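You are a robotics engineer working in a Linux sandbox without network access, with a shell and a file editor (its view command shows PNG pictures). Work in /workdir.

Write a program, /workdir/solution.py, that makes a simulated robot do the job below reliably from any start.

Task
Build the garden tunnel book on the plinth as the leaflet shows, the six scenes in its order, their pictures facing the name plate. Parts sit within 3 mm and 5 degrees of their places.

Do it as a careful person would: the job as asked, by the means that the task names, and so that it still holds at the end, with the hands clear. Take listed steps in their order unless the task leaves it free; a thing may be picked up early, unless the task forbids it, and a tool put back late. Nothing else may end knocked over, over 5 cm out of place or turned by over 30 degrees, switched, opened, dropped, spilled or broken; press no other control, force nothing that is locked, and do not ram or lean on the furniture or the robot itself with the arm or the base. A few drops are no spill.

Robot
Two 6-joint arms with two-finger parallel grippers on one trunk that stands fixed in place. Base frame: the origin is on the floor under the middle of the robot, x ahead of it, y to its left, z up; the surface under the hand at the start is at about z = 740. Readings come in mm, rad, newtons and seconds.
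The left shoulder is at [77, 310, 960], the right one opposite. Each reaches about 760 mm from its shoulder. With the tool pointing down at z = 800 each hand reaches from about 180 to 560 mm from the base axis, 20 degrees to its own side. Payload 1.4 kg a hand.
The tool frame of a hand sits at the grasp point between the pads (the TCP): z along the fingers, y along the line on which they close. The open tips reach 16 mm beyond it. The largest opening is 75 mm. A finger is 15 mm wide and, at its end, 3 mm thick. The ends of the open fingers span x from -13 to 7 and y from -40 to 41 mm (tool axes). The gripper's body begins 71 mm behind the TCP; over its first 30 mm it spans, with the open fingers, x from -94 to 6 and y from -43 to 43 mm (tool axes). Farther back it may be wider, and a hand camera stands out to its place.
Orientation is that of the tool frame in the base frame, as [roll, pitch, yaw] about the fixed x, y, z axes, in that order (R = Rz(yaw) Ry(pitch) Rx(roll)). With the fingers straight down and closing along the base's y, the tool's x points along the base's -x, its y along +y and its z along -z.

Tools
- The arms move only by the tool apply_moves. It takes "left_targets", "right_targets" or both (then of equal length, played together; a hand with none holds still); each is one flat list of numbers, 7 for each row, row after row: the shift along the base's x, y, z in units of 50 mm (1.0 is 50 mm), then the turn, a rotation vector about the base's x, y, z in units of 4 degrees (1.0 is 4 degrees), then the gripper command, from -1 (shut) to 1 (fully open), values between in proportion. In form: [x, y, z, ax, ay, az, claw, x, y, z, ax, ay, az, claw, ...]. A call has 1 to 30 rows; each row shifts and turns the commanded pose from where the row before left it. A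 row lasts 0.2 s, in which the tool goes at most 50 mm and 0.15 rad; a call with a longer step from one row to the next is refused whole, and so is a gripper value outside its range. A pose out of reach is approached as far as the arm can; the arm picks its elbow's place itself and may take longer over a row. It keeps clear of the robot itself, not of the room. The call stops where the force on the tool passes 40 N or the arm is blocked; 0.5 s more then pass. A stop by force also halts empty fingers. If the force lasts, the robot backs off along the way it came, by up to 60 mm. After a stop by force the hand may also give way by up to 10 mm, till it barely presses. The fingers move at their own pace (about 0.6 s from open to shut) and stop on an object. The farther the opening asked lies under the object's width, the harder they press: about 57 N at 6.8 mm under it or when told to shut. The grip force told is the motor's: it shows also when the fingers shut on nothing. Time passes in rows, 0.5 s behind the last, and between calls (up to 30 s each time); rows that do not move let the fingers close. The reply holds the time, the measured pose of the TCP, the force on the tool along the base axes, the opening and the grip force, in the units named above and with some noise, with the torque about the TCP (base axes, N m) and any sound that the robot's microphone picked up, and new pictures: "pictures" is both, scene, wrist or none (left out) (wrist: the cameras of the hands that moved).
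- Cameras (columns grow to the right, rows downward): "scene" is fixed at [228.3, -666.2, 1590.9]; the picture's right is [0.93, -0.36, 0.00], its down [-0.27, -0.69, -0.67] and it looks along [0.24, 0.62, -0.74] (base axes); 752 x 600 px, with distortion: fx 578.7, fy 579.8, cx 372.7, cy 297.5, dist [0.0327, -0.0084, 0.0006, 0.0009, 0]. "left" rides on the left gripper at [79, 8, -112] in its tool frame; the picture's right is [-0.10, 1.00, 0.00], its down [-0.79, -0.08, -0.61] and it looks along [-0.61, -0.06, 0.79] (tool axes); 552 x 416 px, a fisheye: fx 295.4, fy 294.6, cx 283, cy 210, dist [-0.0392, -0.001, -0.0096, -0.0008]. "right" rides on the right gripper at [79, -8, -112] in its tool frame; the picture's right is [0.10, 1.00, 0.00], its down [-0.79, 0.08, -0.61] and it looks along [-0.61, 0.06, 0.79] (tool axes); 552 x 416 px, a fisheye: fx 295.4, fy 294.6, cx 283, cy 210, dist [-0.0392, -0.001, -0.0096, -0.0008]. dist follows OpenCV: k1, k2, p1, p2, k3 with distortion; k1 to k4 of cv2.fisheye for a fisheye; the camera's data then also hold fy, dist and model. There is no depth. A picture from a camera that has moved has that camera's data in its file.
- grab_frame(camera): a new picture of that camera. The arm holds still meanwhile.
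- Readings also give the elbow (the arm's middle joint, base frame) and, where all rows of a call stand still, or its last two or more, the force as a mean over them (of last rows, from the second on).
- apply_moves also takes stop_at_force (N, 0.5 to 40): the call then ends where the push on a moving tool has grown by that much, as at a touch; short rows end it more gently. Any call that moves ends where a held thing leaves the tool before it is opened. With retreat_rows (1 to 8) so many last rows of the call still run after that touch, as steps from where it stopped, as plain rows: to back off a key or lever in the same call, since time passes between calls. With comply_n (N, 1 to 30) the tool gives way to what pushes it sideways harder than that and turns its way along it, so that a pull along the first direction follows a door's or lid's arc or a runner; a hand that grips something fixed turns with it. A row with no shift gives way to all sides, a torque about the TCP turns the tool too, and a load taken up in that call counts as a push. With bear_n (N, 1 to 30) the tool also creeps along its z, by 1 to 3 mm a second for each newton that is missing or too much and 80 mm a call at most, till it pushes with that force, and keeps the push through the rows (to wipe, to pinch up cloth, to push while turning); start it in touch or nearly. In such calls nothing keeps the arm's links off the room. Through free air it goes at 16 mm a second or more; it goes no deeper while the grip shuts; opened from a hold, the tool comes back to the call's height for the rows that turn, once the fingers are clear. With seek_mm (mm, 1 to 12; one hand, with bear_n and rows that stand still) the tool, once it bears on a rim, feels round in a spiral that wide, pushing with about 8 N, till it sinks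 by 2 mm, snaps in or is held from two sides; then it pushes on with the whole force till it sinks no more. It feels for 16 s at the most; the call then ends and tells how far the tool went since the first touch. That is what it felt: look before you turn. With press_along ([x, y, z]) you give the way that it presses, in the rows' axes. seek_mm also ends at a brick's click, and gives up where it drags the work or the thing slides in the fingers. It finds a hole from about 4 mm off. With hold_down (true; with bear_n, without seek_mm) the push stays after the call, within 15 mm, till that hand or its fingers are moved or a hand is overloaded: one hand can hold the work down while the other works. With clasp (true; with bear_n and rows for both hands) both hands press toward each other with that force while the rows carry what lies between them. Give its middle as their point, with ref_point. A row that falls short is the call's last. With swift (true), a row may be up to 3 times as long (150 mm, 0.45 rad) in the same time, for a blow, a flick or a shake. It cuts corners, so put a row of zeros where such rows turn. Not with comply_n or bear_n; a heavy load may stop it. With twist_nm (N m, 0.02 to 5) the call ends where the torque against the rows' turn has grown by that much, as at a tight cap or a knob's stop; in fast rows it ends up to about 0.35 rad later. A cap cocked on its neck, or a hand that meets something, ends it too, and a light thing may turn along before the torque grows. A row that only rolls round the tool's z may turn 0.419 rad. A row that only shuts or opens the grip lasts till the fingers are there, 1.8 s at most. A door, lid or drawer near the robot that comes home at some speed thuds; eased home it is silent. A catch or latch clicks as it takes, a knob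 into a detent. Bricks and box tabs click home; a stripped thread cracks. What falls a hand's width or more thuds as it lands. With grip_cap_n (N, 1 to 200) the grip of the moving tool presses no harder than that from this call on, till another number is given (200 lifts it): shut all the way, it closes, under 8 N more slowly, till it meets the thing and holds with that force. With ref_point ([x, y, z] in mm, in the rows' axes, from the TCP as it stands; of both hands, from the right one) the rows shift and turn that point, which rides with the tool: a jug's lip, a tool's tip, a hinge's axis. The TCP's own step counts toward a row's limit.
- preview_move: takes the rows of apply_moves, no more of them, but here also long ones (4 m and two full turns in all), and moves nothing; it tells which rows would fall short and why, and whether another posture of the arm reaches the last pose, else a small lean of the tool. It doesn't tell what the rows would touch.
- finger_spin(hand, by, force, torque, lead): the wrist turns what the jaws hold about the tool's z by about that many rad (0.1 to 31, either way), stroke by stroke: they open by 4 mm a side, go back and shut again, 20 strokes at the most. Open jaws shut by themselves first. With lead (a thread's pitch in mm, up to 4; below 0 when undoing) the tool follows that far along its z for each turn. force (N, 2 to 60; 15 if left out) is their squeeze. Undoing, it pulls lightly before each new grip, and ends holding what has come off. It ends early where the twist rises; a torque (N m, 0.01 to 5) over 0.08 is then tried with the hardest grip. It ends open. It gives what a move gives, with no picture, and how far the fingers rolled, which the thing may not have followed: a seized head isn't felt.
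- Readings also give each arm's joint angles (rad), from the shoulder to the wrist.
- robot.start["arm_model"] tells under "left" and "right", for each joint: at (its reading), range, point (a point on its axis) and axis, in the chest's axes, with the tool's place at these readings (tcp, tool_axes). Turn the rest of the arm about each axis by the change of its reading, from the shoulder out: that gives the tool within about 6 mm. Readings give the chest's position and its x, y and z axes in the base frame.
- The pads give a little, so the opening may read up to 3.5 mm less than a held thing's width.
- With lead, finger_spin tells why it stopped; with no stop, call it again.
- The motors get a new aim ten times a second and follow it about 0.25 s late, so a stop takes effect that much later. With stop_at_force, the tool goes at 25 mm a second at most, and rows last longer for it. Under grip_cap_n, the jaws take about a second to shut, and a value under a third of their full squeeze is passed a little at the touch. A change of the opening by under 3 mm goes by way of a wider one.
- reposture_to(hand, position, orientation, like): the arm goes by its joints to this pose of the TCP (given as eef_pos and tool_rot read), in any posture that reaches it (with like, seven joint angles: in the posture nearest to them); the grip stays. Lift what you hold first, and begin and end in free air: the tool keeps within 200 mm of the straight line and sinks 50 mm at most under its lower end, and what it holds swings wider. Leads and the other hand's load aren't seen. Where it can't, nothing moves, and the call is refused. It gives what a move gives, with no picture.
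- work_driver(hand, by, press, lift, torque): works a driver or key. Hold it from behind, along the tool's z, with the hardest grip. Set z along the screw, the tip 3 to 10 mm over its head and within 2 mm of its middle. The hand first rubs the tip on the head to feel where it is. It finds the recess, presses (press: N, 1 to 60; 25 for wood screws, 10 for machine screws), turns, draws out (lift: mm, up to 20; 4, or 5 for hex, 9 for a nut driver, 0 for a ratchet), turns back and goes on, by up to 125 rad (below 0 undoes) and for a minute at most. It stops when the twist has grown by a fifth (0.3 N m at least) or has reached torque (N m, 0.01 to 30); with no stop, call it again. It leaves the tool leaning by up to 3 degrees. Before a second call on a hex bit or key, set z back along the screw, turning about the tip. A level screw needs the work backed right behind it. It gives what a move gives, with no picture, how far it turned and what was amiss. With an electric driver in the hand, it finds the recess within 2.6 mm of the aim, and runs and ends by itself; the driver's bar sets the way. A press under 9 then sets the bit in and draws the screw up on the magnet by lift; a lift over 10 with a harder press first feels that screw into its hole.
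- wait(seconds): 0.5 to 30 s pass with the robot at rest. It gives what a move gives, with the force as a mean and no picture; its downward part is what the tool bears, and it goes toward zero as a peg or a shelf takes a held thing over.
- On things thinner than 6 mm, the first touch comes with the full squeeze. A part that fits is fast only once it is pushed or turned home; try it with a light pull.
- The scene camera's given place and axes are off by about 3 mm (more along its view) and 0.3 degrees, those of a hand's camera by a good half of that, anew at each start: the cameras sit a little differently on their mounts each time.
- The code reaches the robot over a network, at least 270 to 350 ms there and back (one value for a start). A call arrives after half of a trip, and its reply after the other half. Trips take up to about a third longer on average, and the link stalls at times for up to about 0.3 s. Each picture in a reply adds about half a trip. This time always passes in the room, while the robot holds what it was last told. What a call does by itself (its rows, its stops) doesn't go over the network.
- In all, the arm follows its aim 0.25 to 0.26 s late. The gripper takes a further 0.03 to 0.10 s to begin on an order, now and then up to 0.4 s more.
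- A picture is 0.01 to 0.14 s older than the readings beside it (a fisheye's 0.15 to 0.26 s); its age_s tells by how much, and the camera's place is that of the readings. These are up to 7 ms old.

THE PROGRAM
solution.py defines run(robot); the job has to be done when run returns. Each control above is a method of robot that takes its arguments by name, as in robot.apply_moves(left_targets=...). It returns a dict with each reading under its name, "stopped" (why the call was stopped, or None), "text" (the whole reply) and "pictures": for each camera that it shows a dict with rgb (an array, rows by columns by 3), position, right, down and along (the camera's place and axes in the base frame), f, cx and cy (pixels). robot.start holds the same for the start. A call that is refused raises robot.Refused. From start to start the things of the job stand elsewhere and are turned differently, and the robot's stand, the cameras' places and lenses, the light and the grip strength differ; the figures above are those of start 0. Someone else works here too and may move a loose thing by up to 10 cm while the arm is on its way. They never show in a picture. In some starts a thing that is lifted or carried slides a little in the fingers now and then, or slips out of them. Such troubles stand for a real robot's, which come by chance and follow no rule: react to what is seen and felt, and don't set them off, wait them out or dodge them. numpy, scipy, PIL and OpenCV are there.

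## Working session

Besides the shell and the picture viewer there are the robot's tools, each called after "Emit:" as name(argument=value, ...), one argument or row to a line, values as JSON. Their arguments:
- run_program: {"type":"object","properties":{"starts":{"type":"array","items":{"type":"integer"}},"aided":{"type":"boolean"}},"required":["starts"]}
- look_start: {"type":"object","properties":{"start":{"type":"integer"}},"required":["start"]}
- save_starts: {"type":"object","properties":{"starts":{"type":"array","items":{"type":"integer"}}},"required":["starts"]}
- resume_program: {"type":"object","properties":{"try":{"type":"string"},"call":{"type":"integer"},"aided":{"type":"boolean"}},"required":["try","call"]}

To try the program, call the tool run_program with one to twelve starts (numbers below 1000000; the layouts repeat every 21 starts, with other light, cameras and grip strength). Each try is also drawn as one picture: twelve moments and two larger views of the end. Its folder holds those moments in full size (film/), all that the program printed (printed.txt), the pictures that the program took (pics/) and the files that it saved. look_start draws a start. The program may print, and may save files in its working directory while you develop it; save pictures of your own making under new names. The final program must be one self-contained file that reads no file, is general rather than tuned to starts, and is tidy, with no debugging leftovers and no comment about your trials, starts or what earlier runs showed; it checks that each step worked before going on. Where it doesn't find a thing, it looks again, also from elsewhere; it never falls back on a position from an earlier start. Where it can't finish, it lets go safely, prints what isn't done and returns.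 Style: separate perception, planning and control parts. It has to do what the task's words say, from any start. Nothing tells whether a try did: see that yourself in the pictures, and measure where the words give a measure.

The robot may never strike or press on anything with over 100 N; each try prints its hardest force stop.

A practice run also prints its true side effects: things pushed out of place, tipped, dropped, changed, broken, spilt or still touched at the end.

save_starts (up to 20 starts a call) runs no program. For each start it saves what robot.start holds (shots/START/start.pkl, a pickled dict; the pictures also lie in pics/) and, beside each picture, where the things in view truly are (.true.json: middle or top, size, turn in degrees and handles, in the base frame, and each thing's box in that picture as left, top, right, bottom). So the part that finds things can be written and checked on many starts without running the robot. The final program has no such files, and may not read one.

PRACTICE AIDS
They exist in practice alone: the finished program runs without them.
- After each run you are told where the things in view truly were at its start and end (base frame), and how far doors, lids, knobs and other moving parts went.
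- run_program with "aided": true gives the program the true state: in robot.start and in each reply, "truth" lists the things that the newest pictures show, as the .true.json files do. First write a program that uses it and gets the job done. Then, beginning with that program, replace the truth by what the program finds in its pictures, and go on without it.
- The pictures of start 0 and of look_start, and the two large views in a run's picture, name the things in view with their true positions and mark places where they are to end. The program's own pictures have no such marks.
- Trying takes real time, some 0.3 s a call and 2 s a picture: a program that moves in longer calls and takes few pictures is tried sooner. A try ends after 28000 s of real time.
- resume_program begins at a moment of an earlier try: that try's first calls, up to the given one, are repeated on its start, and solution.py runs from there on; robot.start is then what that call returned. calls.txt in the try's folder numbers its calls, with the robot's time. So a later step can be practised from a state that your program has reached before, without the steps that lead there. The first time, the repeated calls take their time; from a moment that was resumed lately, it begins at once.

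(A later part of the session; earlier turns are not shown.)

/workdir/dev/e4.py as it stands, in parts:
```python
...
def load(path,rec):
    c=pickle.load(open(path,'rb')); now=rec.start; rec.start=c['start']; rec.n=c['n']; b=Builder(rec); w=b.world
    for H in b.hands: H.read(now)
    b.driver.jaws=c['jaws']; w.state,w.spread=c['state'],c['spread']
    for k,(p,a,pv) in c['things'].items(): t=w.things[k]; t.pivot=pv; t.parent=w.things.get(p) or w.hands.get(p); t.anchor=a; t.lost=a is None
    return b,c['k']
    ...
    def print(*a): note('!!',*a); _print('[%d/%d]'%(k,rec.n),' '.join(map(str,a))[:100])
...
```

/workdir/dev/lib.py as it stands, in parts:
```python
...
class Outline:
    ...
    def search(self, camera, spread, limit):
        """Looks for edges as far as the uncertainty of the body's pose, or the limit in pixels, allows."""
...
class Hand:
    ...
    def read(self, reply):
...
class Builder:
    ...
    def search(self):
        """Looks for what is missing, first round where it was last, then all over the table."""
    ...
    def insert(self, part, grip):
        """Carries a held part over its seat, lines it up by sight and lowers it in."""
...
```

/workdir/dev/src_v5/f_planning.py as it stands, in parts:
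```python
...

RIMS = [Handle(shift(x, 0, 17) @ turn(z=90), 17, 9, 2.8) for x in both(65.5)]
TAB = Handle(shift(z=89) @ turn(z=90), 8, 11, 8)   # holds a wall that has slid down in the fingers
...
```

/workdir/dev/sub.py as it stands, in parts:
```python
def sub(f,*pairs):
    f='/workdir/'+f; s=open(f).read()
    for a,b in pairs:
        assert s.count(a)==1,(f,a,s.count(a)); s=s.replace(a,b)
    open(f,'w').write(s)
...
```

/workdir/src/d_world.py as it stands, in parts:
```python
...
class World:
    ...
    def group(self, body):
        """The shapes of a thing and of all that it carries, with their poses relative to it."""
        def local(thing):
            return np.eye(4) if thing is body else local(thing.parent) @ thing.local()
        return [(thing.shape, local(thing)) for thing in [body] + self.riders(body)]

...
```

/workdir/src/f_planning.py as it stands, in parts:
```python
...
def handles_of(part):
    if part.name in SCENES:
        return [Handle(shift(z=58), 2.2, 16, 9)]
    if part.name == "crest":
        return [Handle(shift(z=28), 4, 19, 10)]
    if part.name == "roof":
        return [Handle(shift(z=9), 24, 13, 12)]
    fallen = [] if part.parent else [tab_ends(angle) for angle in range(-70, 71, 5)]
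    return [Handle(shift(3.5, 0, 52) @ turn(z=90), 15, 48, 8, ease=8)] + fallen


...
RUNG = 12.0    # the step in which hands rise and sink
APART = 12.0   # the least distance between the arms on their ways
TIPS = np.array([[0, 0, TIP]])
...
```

```bash
cd /workdir/runs/032_start147; grep -n "== step 11" notes.txt; awk '/== step 11/,/== step 12/' notes.txt | cut -c1-220 | head -120
```

```text
305:== step 11 call 313 t 560.50 real 956 cpu 96
== step 11 call 313 t 560.50 real 956 cpu 96
take roof right flip 180 tilt 10
   look r roof roof 748/86 cres 62/35 BR 265/87 f 89/80 f 60/75
   aim [ 1.98  1.1  39.36] lean -6.11 joints [-0.23  0.57  1.78  0.56  1.69  0.85]
   look r roof roof 657/87 cres 53/30 BR 222/86 f 89/51 f 59/55
   aim [-1.87 -1.14  0.53] lean -6.11 joints [-0.23  0.67  1.79  0.45  1.69  0.85]
   closing lean 0 abs -0.00
   shut 29.00 [ 0.22 -0.15  1.25 -0.1  -0.15  0.08]
!! the fingers have missed the roof
take roof right flip 180 tilt 10
   look r roof roof 749/86 cres 61/51 BR 256/91 f 89/80 f 59/77
   aim [ 0.9  -1.87 37.48] lean -6.09 joints [-0.23  0.58  1.77  0.56  1.69  0.85]
   look r roof roof 626/85 cres 53/46 BR 228/85 f 89/51 f 60/55
   aim [-0.82  0.83 -0.3 ] lean -6.08 joints [-0.23  0.68  1.79  0.45  1.69  0.85]
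   closing lean 0 abs -0.00
   shut 29.00 [-0.55 -0.03  1.72 -0.1   0.06 -0.25]
!! the fingers have missed the roof
take roof right flip 180 tilt 10
   look r roof roof 746/86 cres 60/48 BR 258/89 f 89/74 f 60/73
   aim [ 1.24 -0.15 36.65] lean -6.09 joints [-0.23  0.58  1.78  0.56  1.69  0.85]
   look r roof roof 649/84 cres 52/48 BR 234/88 f 88/49 f 59/54
   aim [1.11 0.23 0.92] lean -6.08 joints [-0.22  0.67  1.79  0.45  1.69  0.85]
   closing lean 0 abs 0.00
   shut 23.50 [ 0.74 -0.27 -0.33  0.02  0.04 -0.05]
   second guess roof 635.51 0.03 674.35 0.88
   look r roof roof 674/88 cres 57/46 BR 262/89
   REPLY r t 609.00 F [ 0.2 -1.   1.5] miss [   0.5    0.5 -140.9    0.     0.    -0. ] op 0.00 ['stopped in row 1 (right hand): the held thing left the tool; the commanded pose is now the measured one'] stopped in row 1
!! the right arm has stopped: stopped in row 1 (right hand): the held thing left the tool; the commanded pose is now the measured one
   view r plin 203/96 cres 44/69 BL 283/72 BR 500/51 W1 121/92 blue 8/74 pink 3/99 crea 8/68 f 75/80 f 72/68
  fit roof 112/16 [328.41   0.33 841.97   0.11   0.04 130.85]
  fit roof 112/16 [328.41   0.33 841.97  -0.03   0.09 -49.15]
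discover roof 0.45 [ 474. -380.  740.    0.    0.  117.]
  fit roof 534/53 [ 471.99 -381.55  748.49   -5.41   -6.53  117.2 ]
on book 0.01 [294.   100.   847.97   0.1    0.09 167.85]
   view r cres 35/74 BR 312/85 f 75/78 f 73/73
  fit  [328.4    0.33 841.97   0.11   0.04 130.85]
  fit  [328.4    0.33 841.97  -0.03   0.09 -49.15]
discover roof 0.44 [ 474. -380.  740.    0.    0.  117.]
  fit roof 448/68 [ 472.19 -382.04  749.38   -5.71   -5.65  117.37]
take roof right flip 180 tilt 10
   look r roof roof 744/85 cres 60/56 BR 273/89 f 89/77 f 60/76
   aim [ 1.94 -0.33 38.63] lean -5.98 joints [-0.23  0.58  1.77  0.57  1.69  0.83]
   look r roof roof 656/84 cres 51/51 BR 236/90 f 88/49 f 59/54
   aim [0.74 0.56 0.53] lean -6.02 joints [-0.22  0.67  1.79  0.46  1.69  0.85]
   closing lean 0 abs 0.00
   shut 23.50 [-0.06 -0.31  0.13  0.26 -0.22  0.4 ]
   look r roof roof 621/88 cres 57/58 BR 266/88
   look l roof plin 295/75 roof 389/82 cres 20/82 BR 299/99 W1 124/61 W2 155/63 yell 21/7 gree 6/40 purp 37/21 pink 66/26 crea 99/79 f 89/39 f 83/54
   look r roof plin 147/70 roof 610/89 BL 405/91 BR 32/100 W1 78/63 W2 125/75 blue 50/90 yell 62/11 pink 31/50 crea 76/70
  offset 0.94 15.12 [ 0.47 -0.91 15.12  0.27  0.14 -0.02] in hand [-0.26 -0.    0.04 -0.04 -0.19 -0.1 ]
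   look l roof plin 295/74 roof 401/75 cres 20/78 BR 300/99 W1 100/61 W2 116/67 gree 7/55 purp 38/36 pink 34/45 crea 99/86 f 89/33 f 83/54
   look r roof plin 164/79 roof 608/90 BL 407/83 BR 34/94 W1 76/25 W2 129/63 blue 53/68 yell 36/9 pink 46/40 crea 64/64
  offset 2.06 3.36 [-0.03  1.93  3.36  0.44  0.11 -0.11] in hand [-0.23  0.01  0.02 -0.05 -0.22 -0.11]
   look l roof plin 295/75 roof 412/74 cres 20/75 BR 300/99 W1 90/61 W2 114/66 gree 13/35 purp 42/36 pink 35/43 crea 98/88 f 89/35 f 83/55
   look r roof plin 142/81 roof 613/86 BL 421/84 BR 34/96 W1 71/45 W2 126/72 blue 42/72 yell 55/11 pink 52/18 crea 85/62
  offset 0.86 3.05 [ 0.18 -0.71  3.05 -0.1   0.11 -0.13] in hand [-0.22  0.01  0.03 -0.05 -0.23 -0.11]
   look l roof plin 295/75 roof 412/76 cres 20/74 BR 300/99 W1 96/61 W2 111/78 gree 7/45 purp 53/32 pink 40/44 crea 78/92 f 89/30 f 83/51
   look r roof plin 131/92 roof 607/88 BL 416/71 BR 56/85 W1 63/35 W2 118/80 blue 61/59 yell 59/16 pink 37/45 crea 75/65
  offset 1.01 -5.33 [-0.9  -0.35 -5.33 -0.22  0.03 -0.11] in hand [-0.22  0.02 -0.01 -0.13 -0.29 -0.09]
   look l roof plin 295/76 roof 384/77 cres 20/75 BR 299/99 W1 98/56 W2 127/86 gree 6/70 purp 43/27 pink 39/47 crea 68/90 f 89/40 f 83/51
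   look r roof plin 162/89 roof 585/85 BL 424/70 BR 66/82 W1 72/51 W2 164/87 blue 61/65 yell 72/25 pink 43/79 crea 91/66
  offset 0.59 -9.84 [-0.42 -0.41 -9.84 -0.04 -0.09  0.15] in hand [-0.21 -0.   -0.07 -0.06 -0.22 -0.09]
   look l roof plin 295/76 roof 414/78 cres 20/75 BR 299/98 W1 97/57 W2 131/87 gree 6/50 purp 43/29 pink 39/54 crea 69/93 f 89/35 f 83/54
  seated 1 0.89 -0.07 [-0.94 -0.53 -0.07 -0.02 -0.01  0.07]
== step 12 call 376 t 668.00 real 1110 cpu 109
```

```bash
cd /workdir/runs/032_start147; awk '/== step 9/,/== step 10/' notes.txt | cut -c1-220 | head -40; cat /workdir/dev/devtools.py
```

```text
== step 9 call 245 t 442.70 real 769 cpu 83
take pink left flip 180 tilt 5
   REPLY l t 446.20 F [2.7 0.6 1.8] miss [-191.2  -42.    52.2    1.7  -54.5 -159.5] op 44.90 ['left hand out of reach, approached as far as the arm can: row 4 (row 4: the arm would meet the other arm; short by 5.0 mm an
!! the left hand has not got to its place
take pink left flip 180 tilt 5
   look l pink BL 904/79 pink 183/66 f 56/42 f 65/87
   aim [ 1.35 -9.26 35.96] lean -3.69 joints [0.13 0.9  0.98 1.18 1.63 1.7 ]
   look l pink BL 946/78 pink 225/63 f 54/53 f 64/82
   aim [ 2.11 -0.2  22.92] lean -3.62 joints [0.12 0.96 0.94 1.17 1.63 1.7 ]
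   look l pink BL 873/80 pink 222/67 f 54/33 f 64/87
   aim [-1.49  1.29 -0.63] lean -3.60 joints [0.12 1.02 0.91 1.17 1.63 1.69]
   closing lean 3 abs -0.60
   shut 1.40 [-0.78 -0.07 -0.27 -0.2  -0.06  0.04]
   look l pink BL 957/79 pink 67/68
   look r pink plin 147/96 BL 350/69 BR 276/77 W1 195/68 W2 185/76 blue 54/85 yell 24/82 pink 210/77 crea 97/63 f 92/72 f 90/81
   look l pink plin 165/86 roof 24/89 BL 423/90 BR 46/100 W1 317/89 W2 270/85 blue 91/87 yell 167/55 gree 218/44 purp 130/72 pink 64/81
  offset 0.81 16.47 [ 0.48 -0.57 16.47  0.03  0.06 -0.31] in hand [ 2.27  0.03  2.42  0.07 -0.31  0.  ]
   look r pink plin 150/95 BL 317/75 BR 282/81 W1 194/66 W2 192/71 blue 54/79 yell 25/79 pink 211/82 crea 97/64 f 89/79 f 90/76
   look l pink plin 154/88 roof 21/97 BL 406/94 BR 44/94 W1 317/88 W2 289/83 blue 91/91 yell 169/53 gree 220/48 purp 122/72 pink 67/80
  offset 1.71 9.94 [-1.7  -0.44  9.94 -0.08  0.3  -0.4 ] in hand [ 2.34  0.02  2.66  0.09 -0.3  -0.06]
   look r pink plin 150/95 BL 315/68 BR 282/81 W1 190/67 W2 180/71 blue 54/79 yell 24/86 pink 158/68 crea 97/64 f 88/73 f 90/77
   look l pink plin 170/95 roof 17/100 BL 420/90 BR 36/99 W1 307/89 W2 274/86 blue 90/90 yell 175/57 gree 221/51 purp 110/71 pink 61/72
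  offset 0.74 0.81 [ 0.74  0.68  0.81  0.24 -0.06 -0.04] in hand [ 2.37  0.02  2.71  0.09 -0.32 -0.08]
   look r pink plin 150/96 BL 365/64 BR 282/79 W1 183/66 W2 177/69 blue 54/87 yell 25/79 pink 119/82 crea 96/65 f 83/74 f 90/75
   look l pink plin 169/93 BL 409/95 BR 26/99 W1 290/86 W2 275/86 blue 89/89 yell 176/53 gree 225/49 purp 144/62 pink 67/77
  offset 0.45 -11.45 [ -0.15  -0.24 -11.45  -0.1    0.16   0.26] in hand [ 2.49  0.01  3.51  0.09 -0.2  -0.08]
   look r pink plin 150/95 BL 289/70 BR 281/83 W1 188/57 W2 189/76 blue 50/78 yell 20/79 crea 96/66 f 64/54 f 90/71
   look l pink plin 158/94 BL 369/65 W1 173/79 W2 272/90 blue 78/98 yell 163/55 gree 162/65 purp 118/62 pink 44/56
  offset 0.65 -74.91 [ -0.56   0.46 -74.91  -0.14   0.01   0.23] in hand [ 2.48  0.01  3.5   0.01 -0.26 -0.07]
   look r pink plin 150/94 BL 443/68 BR 281/80 W1 190/65 W2 188/74 blue 51/78 yell 21/80 crea 96/67 f 77/72 f 90/74
  seated 1 0.65 0.00 [0. 0. 0. 0. 0. 0.]
== step 10 call 280 t 503.60 real 867 cpu 90
import pickle, time, sys
np.set_printoptions(precision=2,suppress=True,linewidth=200)
def tpose(t,dz):
    return shift(*t['centre'])@turn(z=t['yaw'])@shift(z=-dz)
NAMES={'plinth':'weighted plinth','wall board':'board for walls and scenes','roof board':'board for roof and scenes','roof':'pergola roof','crest':'gold crest','blue':'blue sky scene','yellow':'yellow cottage scene','green':'green fence scene','purple':'purple vine scene','pink':'pink blossom scene','cream':'cream arch scene'}
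def truth_world(start,truth=None):
    w=World(start); T={t['name']:t for t in truth or start['truth']}
    for n in ('plinth',*BOARDS): w.things[n].put(None,shift(*T[NAMES[n]]['centre'][:2],TABLE)@turn(z=T[NAMES[n]]['yaw']),(.5,.5,.1,.05,.05,.5))
    w.things['roof'].put(None,tpose(T[NAMES['roof']],11),(2,2,3,5,5,1))
    return w
def draw(pic,outl,s=3,crop=False):
    im=cv2.resize(np.clip(pic.rgb[...,::-1],0,255).astype(np.uint8),None,fx=s,fy=s,interpolation=cv2.INTER_CUBIC); A=[]
    for o in outl:
        P=o.pixels+o.normals*o.expected[:,None]; A.append(P)
        for p,h in zip(P,o.hits): cv2.circle(im,(int((p[0]+.5)*s*8-4),int((p[1]+.5)*s*8-4)),7,(0,255,0) if h else (0,0,255),-1,cv2.LINE_AA,3)
    if crop and A:
        A=np.concatenate(A); a=np.maximum((A.min(0)-12)*s,0).astype(int); b=((A.max(0)+12)*s).astype(int); im=im[a[1]:b[1],a[0]:b[0]]
    return im
def rectify(pic,cam,T,xs,zs,res=8,plane='xz',off=0):
    u,v=np.meshgrid(np.arange(xs[0],xs[1],1/res),np.arange(zs[1],zs[0],-1/res)); o=0*u+off
    P=np.stack({'xz':[u,o,v],'xy':[u,v,o],'yz':[o,u,v]}[plane],-1); uv=pic.project(apply(inv(cam)@T,P)).astype(np.float32)
    im=cv2.remap(np.clip(pic.rgb[...,::-1],0,255).astype(np.uint8),uv[...,0],uv[...,1],cv2.INTER_CUBIC)
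    for x in range(int(np.ceil(xs[0]/10))*10,int(xs[1])+1,10):
        X=int((x-xs[0])*res); cv2.putText(im,str(x),(X-10,12),0,.4,(0,255,255),1)
        for z in range(int(np.ceil(zs[0]/10))*10,int(zs[1])+1,10):
            Z=int((zs[1]-z)*res); cv2.circle(im,(X,Z),1,(0,255,255),-1); cv2.putText(im,str(z),(0,Z+4),0,.4,(0,255,255),1)
    return im
def render(w,pic,cam):
    h,ww=pic.rgb.shape[:2]; uv=np.stack(np.meshgrid(np.arange(ww),np.arange(h)),-1).reshape(-1,2); S=w.solids()
    return np.concatenate([cast(S,cam,pic.rays(uv[i:i+20000]))[1] for i in range(0,len(uv),20000)]).reshape(h,ww,3)[...,::-1].astype(np.uint8)
class Rec:
    """robot wrapper that logs all calls"""
    def __init__(s,robot,n=0): s.r=robot; s.start=robot.start; s.Refused=robot.Refused; s.log=[('start',robot.start)]; s.last=robot.start; s.tag=''; s.n=n; s.truth=robot.start.get('truth'); s.t0=time.time()
    def __getattr__(s,k):
        def f(**kw):
            r=getattr(s.r,k)(**kw); s.n+=1
            if 'left_opening' in r: s.last=r
            s.log.append((s.tag,dict(s.last,pictures=r.get('pictures'),truth=r.get('truth'),call=k,kw=kw,n=s.n)))
            return r
        return f
    def save(s): pickle.dump(s.log,open('log.pkl','wb')); print('calls',s.n,'robot time',s.last['time_s'],'real',round(time.time()-s.t0))
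def state(d,H):
    r=d.reply; s=H.side
    return 'pos %s F %s T %s op %s gf %s stop %s %s'%(H.pose()[:3,3],r[s+'_ft_force'],r[s+'_wrist_torque'],r[s+'_opening'],r[s+'_gripper_force'],r['stopped'],[l for l in r['text'].split('\n') if ':' not in l or 'sound' in l.lower() or 'reach' in l])
def scores(o): return ' '.join('%s %d/%d'%(SHORT.get(b.name,b.name[:4]),v.share.sum(),100*v.score) for b,v in o.items())
def lookpose(target,yaw,pitch,dist,roll=0,el=25):
    R=turn(z=yaw)@turn(y=-pitch)@turn(x=roll)@DOWN
    ray=apply(R,[-np.sin(np.radians(el)),0,np.cos(np.radians(el))])
    return frame(R[:3,:3],np.array(target)-dist*ray-apply(R,[79,0,-112]))
def room(H,T): return H.arm.solve(H.reading_for(T))[1]
def checkpoint(name,rec,w,d):
    pickle.dump(dict(n=rec.n,state=w.state,spread=w.spread,jaws=d.jaws,things={k:(getattr(b.parent,'name',getattr(b.parent,'side',None)),b.anchor,b.pivot) for k,b in w.things.items()},start=rec.start0 if 'start0' in rec.__dict__ else rec.start),open(name+'.ck','wb')); print('checkpoint',name,'call',rec.n)
def restore(path,robot):
    c=pickle.load(open(path,'rb')); w=truth_world(c['start']); rec=Rec(robot,c['n']); rec.start0=c['start']; d=Driver(rec,w); d.take(robot.start); d.jaws=c['jaws']
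    w.state,w.spread=c['state'],c['spread']
    for k,(p,a,pv) in c['things'].items(): w.things[k].pivot=pv; w.things[k].parent=w.things.get(p) or w.hands.get(p); w.things[k].anchor=a
    return rec,w,d
def hold(w,H,b,doubt=(1,.5,1,.5,1,.5)):
    b.put(H,inv(H.pose())@b.pose(),doubt)
def replay(run,skip=(),upto=None):
    L=pickle.load(open(run+'/log.pkl','rb')); w=truth_world(L[0][1]); V=[]
    for i,(tag,r) in enumerate(L[:upto]):
        if 'left_opening' in r: last=r
        for h in SIDES:
            if h in (r.get('pictures') or {}):
                for H in w.hands.values(): H.read(last)
                H=w.hands[h]; pic=Picture(r['pictures'][h]); o=w.observe(H,pic,w.placed())
                V.append(dict(i=i,tag=tag,side=h,pic=pic,cam=H.camera.pose(),tool=H.pose(),op=H.opening,mask=w.mask(H,pic),poses={b.name:b.pose() for b in w.placed()},sc={b.name:(len(v.index),v.score) for b,v in o.items()}))
    return w,V
import inspect
def defaults(fn): return {k:float(v.default) for k,v in inspect.signature(fn).parameters.items() if v.default is not inspect._empty}
class Fixed:
    def __init__(s,shape,T,name=''): s.shape,s.T,s.name=shape,T,name
    def pose(s): return s.T
def refine(fn,names,free,w,V,par=None,iters=4,sd=(.5,.5,.5,.4,.4,.4),arg=lambda n:(),limit=(2.5,1.6,1,.7,.6,.6),prior=.03):
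    par=dict(defaults(fn),**(par or {})); shapes={n:b.shape for n,b in w.things.items()}; X={}
    for it in range(iters):
        H=np.eye(len(free))*prior; g=np.zeros(len(free)); sc=[]; dP={}; out=[]
        for n in names:
            sh=shapes[n]=Shape(fn(*arg(n),**par)); tg=np.array(sh.tags)
            def pts(p):
                Vx=[np.array(v,float) for _,v in fn(*arg(n),**p)]
                return np.array([Vx[ip][a]*(1-t)+Vx[ip][b]*t for ip,a,b,t in sh.tags])
            p0=pts(par); dP[n]=np.stack([(pts(dict(par,**{k:par[k]+.01}))-p0)/.01 for k in free],-1)
        for iv,v in enumerate(V):
            solids=[(shapes.get(n) or v['shapes'][n],T) for n,T in v['poses'].items()]
            for n in names:
                if n not in v['poses'] or np.linalg.norm(v['poses'][n][:3,3]-v['cam'][:3,3])>380: continue
                x=X.get((iv,n),np.zeros(6)); M=shift(*shapes[n].middle)
                b=Fixed(shapes[n],v['poses'][n]@M@step(x)@inv(M),n); S=[(sh,b.T if T is v['poses'][n] else T) for sh,T in solids]
                o=Outline(b,v['pic'],v['cam'],S,v['mask'])
                if len(o.index)<20: continue
                o.search(v['cam'],np.eye(6)*100,limit[it]); dx=np.zeros(6); Pi=np.diag(1/np.square(sd))
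                for k in range(4):
                    A,p=o.match(dx); dx=np.linalg.solve(A+Pi,p-Pi@x)
                X[iv,n]=x+dx; sc.append((o.score,len(o.index))); out.append((v,o))
                if o.score<.25: continue
                r=o.found-o.slopes@dx; wt=o.good*o.share/(1+(r/o.width)**2)**2/(2*o.width)**2
                Jd=np.einsum('nc,nck->nk',o.slopes[:,:3],dP[n][o.index]); Jc=o.slopes; Hc=np.linalg.inv((Jc.T*wt)@Jc+Pi); C=(Jc.T*wt)@Jd
                H+=(Jd.T*wt)@Jd-C.T@Hc@C; g+=(Jd.T*wt)@r
        d=np.linalg.solve(H,g)
        for k,x in zip(free,d): par[k]+=x
        sc=np.array(sc)
    print(fn.__name__,'score %.3f'%(sc[:,0]@sc[:,1]/sc[:,1].sum()),', '.join('%s=%.2f(%.2f)'%(k,par[k],s) for k,s in zip(free,np.sqrt(np.diag(np.linalg.inv(H))))))
    return par,out
def showfit(out,path,n=6,cols=3,s=4):
    from mont import mont
    out=sorted(out,key=lambda x:-x[1].share.sum())[:2*n:2]
    mont([draw(v['pic'],[o],s,True) for v,o in out],path,cols,1)
def view_outlines(v,shapes,names,limit=.6):
    pic=Picture(v['data']); S=[(shapes[n],T) for n,T in v['poses'].items()]+[(shapes['grip'+k[-1]],T) for k,T in v['grip'].items()]; out=[]
    for n in names:
        o=Outline(Fixed(shapes[n],v['poses'][n],n),pic,v['cam'],S,v['mask'])
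        if len(o.index)>8: o.search(v['cam'],np.eye(6)*100,limit); o.match(np.zeros(6)); out.append(o)
    return pic,out
def all_shapes(): return dict(kit(),grip0=Shape(palm_pieces()),grip1=Shape(finger_pieces(-1)),grip2=Shape(finger_pieces(1)))
def shot(k):
    import json,glob
    st=pickle.load(open('/workdir/shots/%d/start.pkl'%k,'rb')); T={}
    for f in glob.glob('/workdir/shots/%d/pics/*.true.json'%k): T.update({t['name']:t for t in json.load(open(f))['things']})
    return st,T

VERBOSE=True; NOTES=sys.stdout; _print=print
def note(*a):
    if VERBOSE: _print(*[('%.2f'%x if isinstance(x,(float,np.floating)) else x) for x in a],file=NOTES,flush=True)

SHORT={'first wall':'W1','second wall':'W2','wall board':'BL','roof board':'BR','left finger':'f','right finger':'f'}
def remark(reply,hand,goal):
    odd=[l for l in reply['text'].split('\n') if not l.startswith(('left_','right_','time_s','chest','head pan','stops so far','left joints','right joints'))]
    f=np.array(reply[hand.side+'_ft_force']); e=change(goal,hand.reading)
    if odd or reply['stopped'] or np.abs(f).max()>7 or np.abs(e[:3]).max()>7: note('   REPLY',hand.side[0],'t',reply['time_s'],'F',f,'miss',e.round(1),'op',hand.opening,odd,reply['stopped'])
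```

```bash
cd /workdir; sed -i 's/return \[Handle(shift(z=9), 24, 13, 12)\]/return [Handle(shift(z=11.5), 24, 11, 12)]/' src/f_planning.py; grep -n "REPLY" runs/032_start147/notes.txt | cut -c1-900; cat > dev/t62.py <<'EOF'
import glob,re,numpy as np,collections
out=collections.defaultdict(list)
for f in sorted(glob.glob('/workdir/runs/0[12][0-9]_*/notes.txt')+glob.glob('/workdir/runs/03*/notes.txt')):
    part=None
    for l in open(f):
        if l.startswith('take '): part=l.split()[1]; first=True
        m=re.search(r'in hand \[(.*)\]',l)
        if m and part and first:
            v=np.array(m.group(1).split(),float); first=False
            k='wall' if part in('first','second') else part if part in('roof','crest') else 'card'
            out[k].append((v,f.split('/')[-2],part))
for k,L in out.items():
    V=np.array([x[0] for x in L]); print(k,len(L),'sd',V.std(0).round(1),'mean',V.mean(0).round(1))
    for v,r,p in L:
        if v[2]<-3.5 or abs(v[4])>4: print('    ',r,p,v)
EOF
python dev/t62.py
```

```text
33:   REPLY l t 57.70 F [-1.5  1.8 -9.4] miss [-0.3 -0.8 -8.2 -0.1  0.4  0.1] op 16.50 [] None
35:   REPLY l t 61.10 F [ 5.3 -3.8 -8.9] miss [ 8.8 -4.7  2.9 -0.3 -2.  -3.1] op 16.50 [] None
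37:   REPLY l t 62.60 F [ 4.8 -4.1 -8.5] miss [ 1.7 -0.3  0.2 -0.  -0.   0.2] op 16.50 [] None
39:   REPLY l t 63.90 F [ 0.7  1.2 -2.1] miss [-8.6  5.3  5.5  0.4  1.3  2.3] op 16.50 [] None
134:   REPLY l t 255.90 F [ 1.7 -2.6  7.8] miss [ 0.3  0.9  1.3  0.2  0.2 -0.1] op 1.70 [] None
138:   REPLY l t 259.00 F [ 1.3 -1.8 11. ] miss [-1.1  0.3  2.6  0.1 -0.3  0. ] op 1.70 [] None
172:   REPLY l t 317.90 F [ 0.4 -0.5 11. ] miss [-1.3 -0.3  1.3 -0.1 -0.3 -0. ] op 1.20 [] None
177:   REPLY l t 321.60 F [-2.8  2.6 11.1] miss [-0.1  0.8  2.6  0.2  0.   0.2] op 1.20 [] None
209:   REPLY l t 375.10 F [-2.7  3.2  9.7] miss [ 0.3 -0.9  2.1  0.1 -0.   0.2] op 1.20 [] None
242:   REPLY r t 439.10 F [0.3 0.8 7.5] miss [-0.  -0.8  2.  -0.   0.  -0.2] op 1.20 [] None
243:   REPLY r t 442.70 F [ 0.6  0.3 -2.1] miss [-1.5 -1.1 -8.  -0.   0.   0.1] op 8.40 [] None
248:   REPLY l t 446.20 F [2.7 0.6 1.8] miss [-191.2  -42.    52.2    1.7  -54.5 -159.5] op 44.90 ['left hand out of reach, approached as far as the arm can: row 4 (row 4: the arm would meet the other arm; short by 5.0 mm and 0.122 rad)'] None
331:   REPLY r t 609.00 F [ 0.2 -1.   1.5] miss [   0.5    0.5 -140.9    0.     0.    -0. ] op 0.00 ['stopped in row 1 (right hand): the held thing left the tool; the commanded pose is now the measured one'] stopped in row 1 (right hand): the held thing left the tool; the commanded pose is now the measured one
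wall 139 sd [1.1 0.1 2.2 0.4 0.9 0.2] mean [-0.4 -0.   1.2  0.4 -0.1 -0. ]
     016_start92 second [-0.58  0.21 -9.73  1.63  0.66 -0.1 ]
     020_start88 second [ 0.56  0.03 -5.09  0.7   0.09 -0.09]
     023_start103 second [-2.61 -0.15 -1.69  0.17 -4.66  0.42]
     023_start83 first [ 1.47 -0.38 -3.96  0.12  1.05 -0.4 ]
     024_start110 first [-1.51  0.02 -4.16  1.17 -1.8   0.25]
     024_start114 first [-0.42  0.03 -1.04  0.8  -4.21 -0.18]
card 307 sd [1.1 0.1 1.8 0.4 0.4 0.2] mean [ 0.1  0.1  1.2  0.1 -0.  -0. ]
     015_start82 cream [ 0.84  0.02 -4.86 -0.15  0.43 -0.26]
     016_start100 blue [ 2.77  0.15 -6.68  0.07  1.61 -0.1 ]
     016_start100 yellow [-0.59 -0.08 -4.03 -1.24  1.09 -0.15]
     016_start81 blue [ 0.39 -0.01 -4.7   0.51 -0.28 -0.09]
     016_start88 yellow [-1.5   0.05 -4.33 -0.07  0.55 -0.03]
     016_start92 purple [-0.88  0.29 -4.7   0.86  0.02 -0.14]
     016_start93 yellow [-0.72 -0.05 -5.8   0.03 -0.21  0.  ]
     016_start99 green [ 0.59  0.13 -4.12  0.31  1.37  0.13]
     017_start89 yellow [-1.75  0.03 -4.03 -0.28  0.75 -0.  ]
roof 50 sd [2.1 0.9 1.3 0.1 0.3 2. ] mean [-0.   0.2  0.3 -0.   0.   0.2]
     015_start84 roof [ 0.08 -0.03 -4.72 -0.06  0.91 -0.21]
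     016_start88 roof [-0.73  0.12 -3.66 -0.   -1.34 -0.01]
crest 45 sd [1.4 0.1 2.8 0.5 0.8 0.1] mean [ 0.3 -0.   0.7  0.   0.  -0. ]
     016_start100 crest [ -0.87   0.37 -10.01   0.54  -2.77   0.12]
     016_start99 crest [-0.59  0.14 -6.38  0.02 -0.99  0.16]
     024_start117 crest [ 0.   -0.12 -4.63  0.53  1.51 -0.03]
```

```bash
cd /workdir; cat > dev/t63.py <<'EOF'
import sys,pickle,os,io,contextlib,numpy as np
sys.path.insert(0,'/workdir/dev')
d='/workdir/runs/'+sys.argv[1]; L=pickle.load(open(d+'/log.pkl','rb'))
G={}; exec(open('/workdir/dev/lib.py').read(),G)
w=G['World'](L[0][1]); np.set_printoptions(precision=1,suppress=True,linewidth=200)
for i,(tag,r) in enumerate(L):
    if r.get('call')=='apply_moves' and 'meet the other' in r['text']:
        print(i,r['n'],[l for l in r['text'].split('\n') if 'meet' in l])
        for rr in (L[i-1][1],r):
            for H in w.hands.values(): H.read(rr)
            a,b=w.hands.values()
            print('  left',G['unstep'](a.reading),a.joints,'\n  right',G['unstep'](b.reading),b.joints)
            (A,ra),(B,rb)=G['arm_balls'](a,a.reading),G['arm_balls'](b,b.reading)
            D=np.linalg.norm(A[:,None]-B,axis=2)-ra[:,None]-rb; print('  apart',D.min(),np.unravel_index(D.argmin(),D.shape), a.opening,b.opening)
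        k=[k for k in r['kw'] if 'targets' in k][0]; print(np.array(r['kw'][k]).reshape(-1,7)[:8]*[50,50,50,4,4,4,1])
EOF
python dev/t63.py 032_start147; grep -l "meet the other" runs/*/notes.txt; grep -h "meet the other" runs/*/notes.txt | cut -c1-250; grep -n "meet\|short" runs/030_start144/calls.txt | head; head -5 runs/030_start144/calls.txt
```

```text
246 246 ['left hand out of reach, approached as far as the arm can: row 4 (row 4: the arm would meet the other arm; short by 5.0 mm and 0.122 rad)']
  left [358.4 153.2 954.8 110.   90.  -42.8] [ 0.2  0.1  1.9  1.1  0.8 -1.5] 
  right [ 338.3    7.8  887.2 -162.    71.5    7.4] [ 0.9  0.6  1.4  1.1  1.5 -1.4]
  apart 10.601637356290908 (np.int64(1), np.int64(10)) 75.1 8.4
  left [372.3 161.1 952.1  96.1 114.5 -45.2] [ 0.2  0.2  1.7  1.1  0.9 -1.2] 
  right [ 338.4    7.9  887.3 -162.    71.5    7.4] [ 0.9  0.6  1.4  1.1  1.5 -1.4]
  apart 16.82751949070351 (np.int64(1), np.int64(10)) 44.9 8.4
[[ 4.5  3.5 -1.1  2.3  4.6  5.4 -0.5]
 [ 4.5  4.3 -1.4  2.3  4.4  5.5 -0.5]
 [ 4.4  3.8 -1.1  2.2  4.2  5.7 -0.5]
 [ 4.4  3.3 -0.8  2.1  4.1  5.8 -0.5]
 [ 4.6  2.8 -0.7  2.1  3.9  6.  -0.5]
 [ 4.7  2.3 -0.5  2.   3.7  6.1 -0.5]
 [ 5.   1.8 -0.5  1.9  3.5  6.3 -0.5]
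 [ 5.3  1.3 -0.5  1.9  3.4  6.4 -0.5]]
runs/032_start147/notes.txt
   REPLY l t 446.20 F [2.7 0.6 1.8] miss [-191.2  -42.    52.2    1.7  -54.5 -159.5] op 44.90 ['left hand out of reach, approached as far as the arm can: row 4 (row 4: the arm would meet the other arm; short by 5.0 mm and 0.122 rad)'] None
1 2.9 s apply_moves
2 3.3 s grab_frame
3 13.0 s apply_moves
4 13.4 s grab_frame
5 20.3 s apply_moves
```

```bash
cd /workdir; ls runs | cut -c1-3 | uniq -c | tr '\n' ';'; echo; for d in runs/01[2-9]_*; do s="$(grep -v '^$' $d/printed.txt | cut -c1-110 | grep -i 'slip\|left the to\|NOT DONE' | head -4 | tr '\n' ';')"; [ -n "$s" ] && echo "$(basename $d): $s"; done | cut -c1-380
```

```text
      1 002;      1 004;      1 005;      1 006;      1 007;      1 008;      1 009;      1 010;      1 011;      3 012;      1 013;      6 014;     12 015;     12 016;      8 017;     12 018;      1 019;     10 020;      1 021;      1 022;     12 023;     12 024;      1 025;     12 026;      1 027;      1 028;      1 029;     12 030;      1 031;      1 032;
012_start42: the left arm has stopped: stopped in row 3 (left hand): the held thing left the tool; the commanded pose is no;
012_start57: NOT DONE;
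014_start64: the right arm has stopped: stopped in row 9 (right hand): the held thing left the tool; the commanded pose is ;the roof has slipped out; trying again;the roof has slipped out; trying again;the roof has slipped out; trying again;
014_start66: NOT DONE;
014_start68: NOT DONE;
014_start78: NOT DONE;
015_start81: [1/23] NOT DONE;
015_start84: [11/287] the right arm has stopped: stopped in row 9 (right hand): the held thing left the tool; the commanded;
015_start88: [1/26] the left arm has stopped: stopped in row 9 (left hand): the held thing left the tool; the commanded pos;[3/55] the first wall has slipped out; trying again;[3/73] NOT DONE;
015_start90: [4/72] the second wall has slipped out; trying again;[4/84] NOT DONE;
015_start91: [11/282] the right arm has stopped: stopped in row 9 (right hand): the held thing left the tool; the commanded;
017_start80: [4/96] NOT DONE ['second wall', 'blue', 'yellow', 'green', 'purple', 'pink', 'cream', 'roof', 'crest'];
017_start82: [7/190] NOT DONE ['green', 'purple', 'pink', 'cream', 'roof', 'crest'];
017_start83: [8/224] NOT DONE ['purple', 'pink', 'cream', 'roof', 'crest'];
017_start85: [8/247] NOT DONE ['purple', 'pink', 'cream', 'roof', 'crest'];
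017_start86: [8/266] NOT DONE ['purple', 'pink', 'cream', 'roof', 'crest'];
017_start87: [11/328] NOT DONE ['roof', 'crest'];
017_start89: [8/245] NOT DONE ['purple', 'pink', 'cream', 'roof', 'crest'];
017_start93: [4/73] the left arm has stopped: stopped in row 5 (left hand): the held thing left the tool; the commanded ;[4/264] NOT DONE ['second wall', 'blue', 'yellow', 'green', 'purple', 'pink', 'cream', 'roof', 'crest'];
019_start80: [4/78] the second wall has slipped out;[4/117] NOT DONE ['second wall', 'blue', 'yellow', 'green', 'purple', 'pink', 'cream', 'roof', 'crest'];
```

```bash
cd /workdir; for r in 012_start42 014_start64 015_start84 015_start88 017_start93 026_start123; do echo "== $r"; grep -n "grip_cap_n\|squeeze" runs/$r/solution.py | cut -c1-170; done
```

```text
== 012_start42
1332:    def seize(self, body, grip, squeeze):
1357:        driver.set_jaws(hand, 0, grip_cap_n=squeeze)
1375:            self.driver.set_jaws(hand, 0, grip_cap_n=30)
== 014_start64
1360:    def seize(self, body, grip, squeeze):
1385:        driver.set_jaws(hand, 0, grip_cap_n=squeeze)
1403:            self.driver.set_jaws(hand, 0, grip_cap_n=30)
== 015_start84
1416:    def seize(self, body, grip, squeeze):
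1443:        driver.set_jaws(hand, 0, grip_cap_n=8 if lean > 2 else squeeze)
1464:            self.driver.set_jaws(hand, 0, grip_cap_n=30)
== 015_start88
1416:    def seize(self, body, grip, squeeze):
1443:        driver.set_jaws(hand, 0, grip_cap_n=8 if lean > 2 else squeeze)
1464:            self.driver.set_jaws(hand, 0, grip_cap_n=30)
== 017_start93
1506:    def seize(self, body, grip, squeeze):
1532:        driver.set_jaws(hand, 0, grip_cap_n=8 if lean > 2 else squeeze)
1553:            self.driver.set_jaws(hand, 0, grip_cap_n=30)
== 026_start123
986:    squeeze: float = 30                # N
1001:RIMS = [Handle(shift(x, 0, 17) @ turn(z=90), 17, 9, 2.8, squeeze=200) for x in both(65.5)]
1009:    return Handle(pose, 40, 10, 8, squeeze=200, tilts=range(1), leans=range(1))
1627:        driver.set_jaws(hand, 0, grip_cap_n=8 if lean > 2 else handle.squeeze)
1648:            self.driver.set_jaws(hand, 0, grip_cap_n=grip.handle.squeeze)
```

```bash
cd /workdir; cat > dev/ed6.py <<'EOF'
from sub import sub
sub('src/f_planning.py',
('''    squeeze: float = 30                # N''','''    squeeze: float = 100               # N at the most'''),
('''17, 9, 2.8, squeeze=200)''','''17, 9, 2.8)'''),
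('''40, 10, 8, squeeze=200, tilts''','''40, 10, 8, tilts'''),
('''2.2, 16, 9)]''','''2.2, 16, 9, squeeze=30)]'''),
('''4, 19, 10)]''','''4, 19, 10, squeeze=30)]'''),
('''APART = 12.0 ''','''APART = 20.0 '''))
EOF
python dev/ed6.py; python dev/build.py dev/devtools.py dev/e4.py dev/cfg.py; grep -n "squeeze" solution.py | cut -c1-150
```

```text
1014:    squeeze: float = 100               # N at the most
1046:        return [Handle(shift(z=58), 2.2, 16, 9, squeeze=30)]
1048:        return [Handle(shift(z=28), 4, 19, 10, squeeze=30)]
1672:        driver.set_jaws(hand, 0, grip_cap_n=8 if lean > 2 else handle.squeeze)
1693:            self.driver.set_jaws(hand, 0, grip_cap_n=grip.handle.squeeze)
```

Emit:
run_program(
  starts=[147],
)

```text
start 147: the program ran to its end; ended at 673 s after 375 calls; force stops 0; side effects: none; picture: runs/033_start147/film.png
truly, at the start (base frame, mm): weighted plinth middle [371.0, -4.0, 753.0], turned 120.0 degrees; grooved wall middle [535.0, 379.0, 799.0], turned -90.0 degrees; grooved wall middle [535.0, 324.0, 799.0], turned -90.0 degrees; blue sky scene middle [604.0, 207.0, 786.0], turned -90.0 degrees; yellow cottage scene middle [516.0, 208.0, 786.0], turned -90.0 degrees; green fence scene middle [472.0, 208.0, 786.0], turned -90.0 degrees; purple vine scene middle [481.0, -215.0, 786.0], turned -77.0 degrees; pink blossom scene middle [560.0, 208.0, 786.0], turned -90.0 degrees; cream arch scene middle [545.0, -200.0, 786.0], turned -77.0 degrees; pergola roof middle [468.0, -382.0, 760.0], turned 116.0 degrees; gold crest middle [620.0, -315.0, 772.0], turned -77.0 degrees; board for walls and scenes middle [535.0, 278.0, 751.0], turned -90.0 degrees; board for roof and scenes middle [542.0,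 -274.0, 750.0], turned -77.0 degrees
truly, at the end (base frame, mm): weighted plinth middle [324.0, 1.0, 753.0], turned 131.0 degrees; grooved wall middle [292.0, 39.0, 802.0], turned -49.0 degrees; grooved wall middle [357.0, -36.0, 802.0], turned 131.0 degrees; blue sky scene middle [294.0, -25.0, 803.0], turned 131.0 degrees; yellow cottage scene middle [306.0, -15.0, 803.0], turned 131.0 degrees; green fence scene middle [319.0, -4.0, 803.0], turned 131.0 degrees; purple vine scene middle [330.0, 7.0, 803.0], turned 131.0 degrees; pink blossom scene middle [342.0, 18.0, 803.0], turned 131.0 degrees; cream arch scene middle [356.0, 27.0, 803.0], turned 131.0 degrees; pergola roof middle [324.0, 2.0, 853.0], turned 131.0 degrees; gold crest middle [324.0, 2.0, 871.0], turned 131.0 degrees; board for walls and scenes middle [535.0, 278.0, 751.0], turned -90.0 degrees; board for roof and scenes middle [543.0, -274.0, 750.0], turned -76.0 degrees
```

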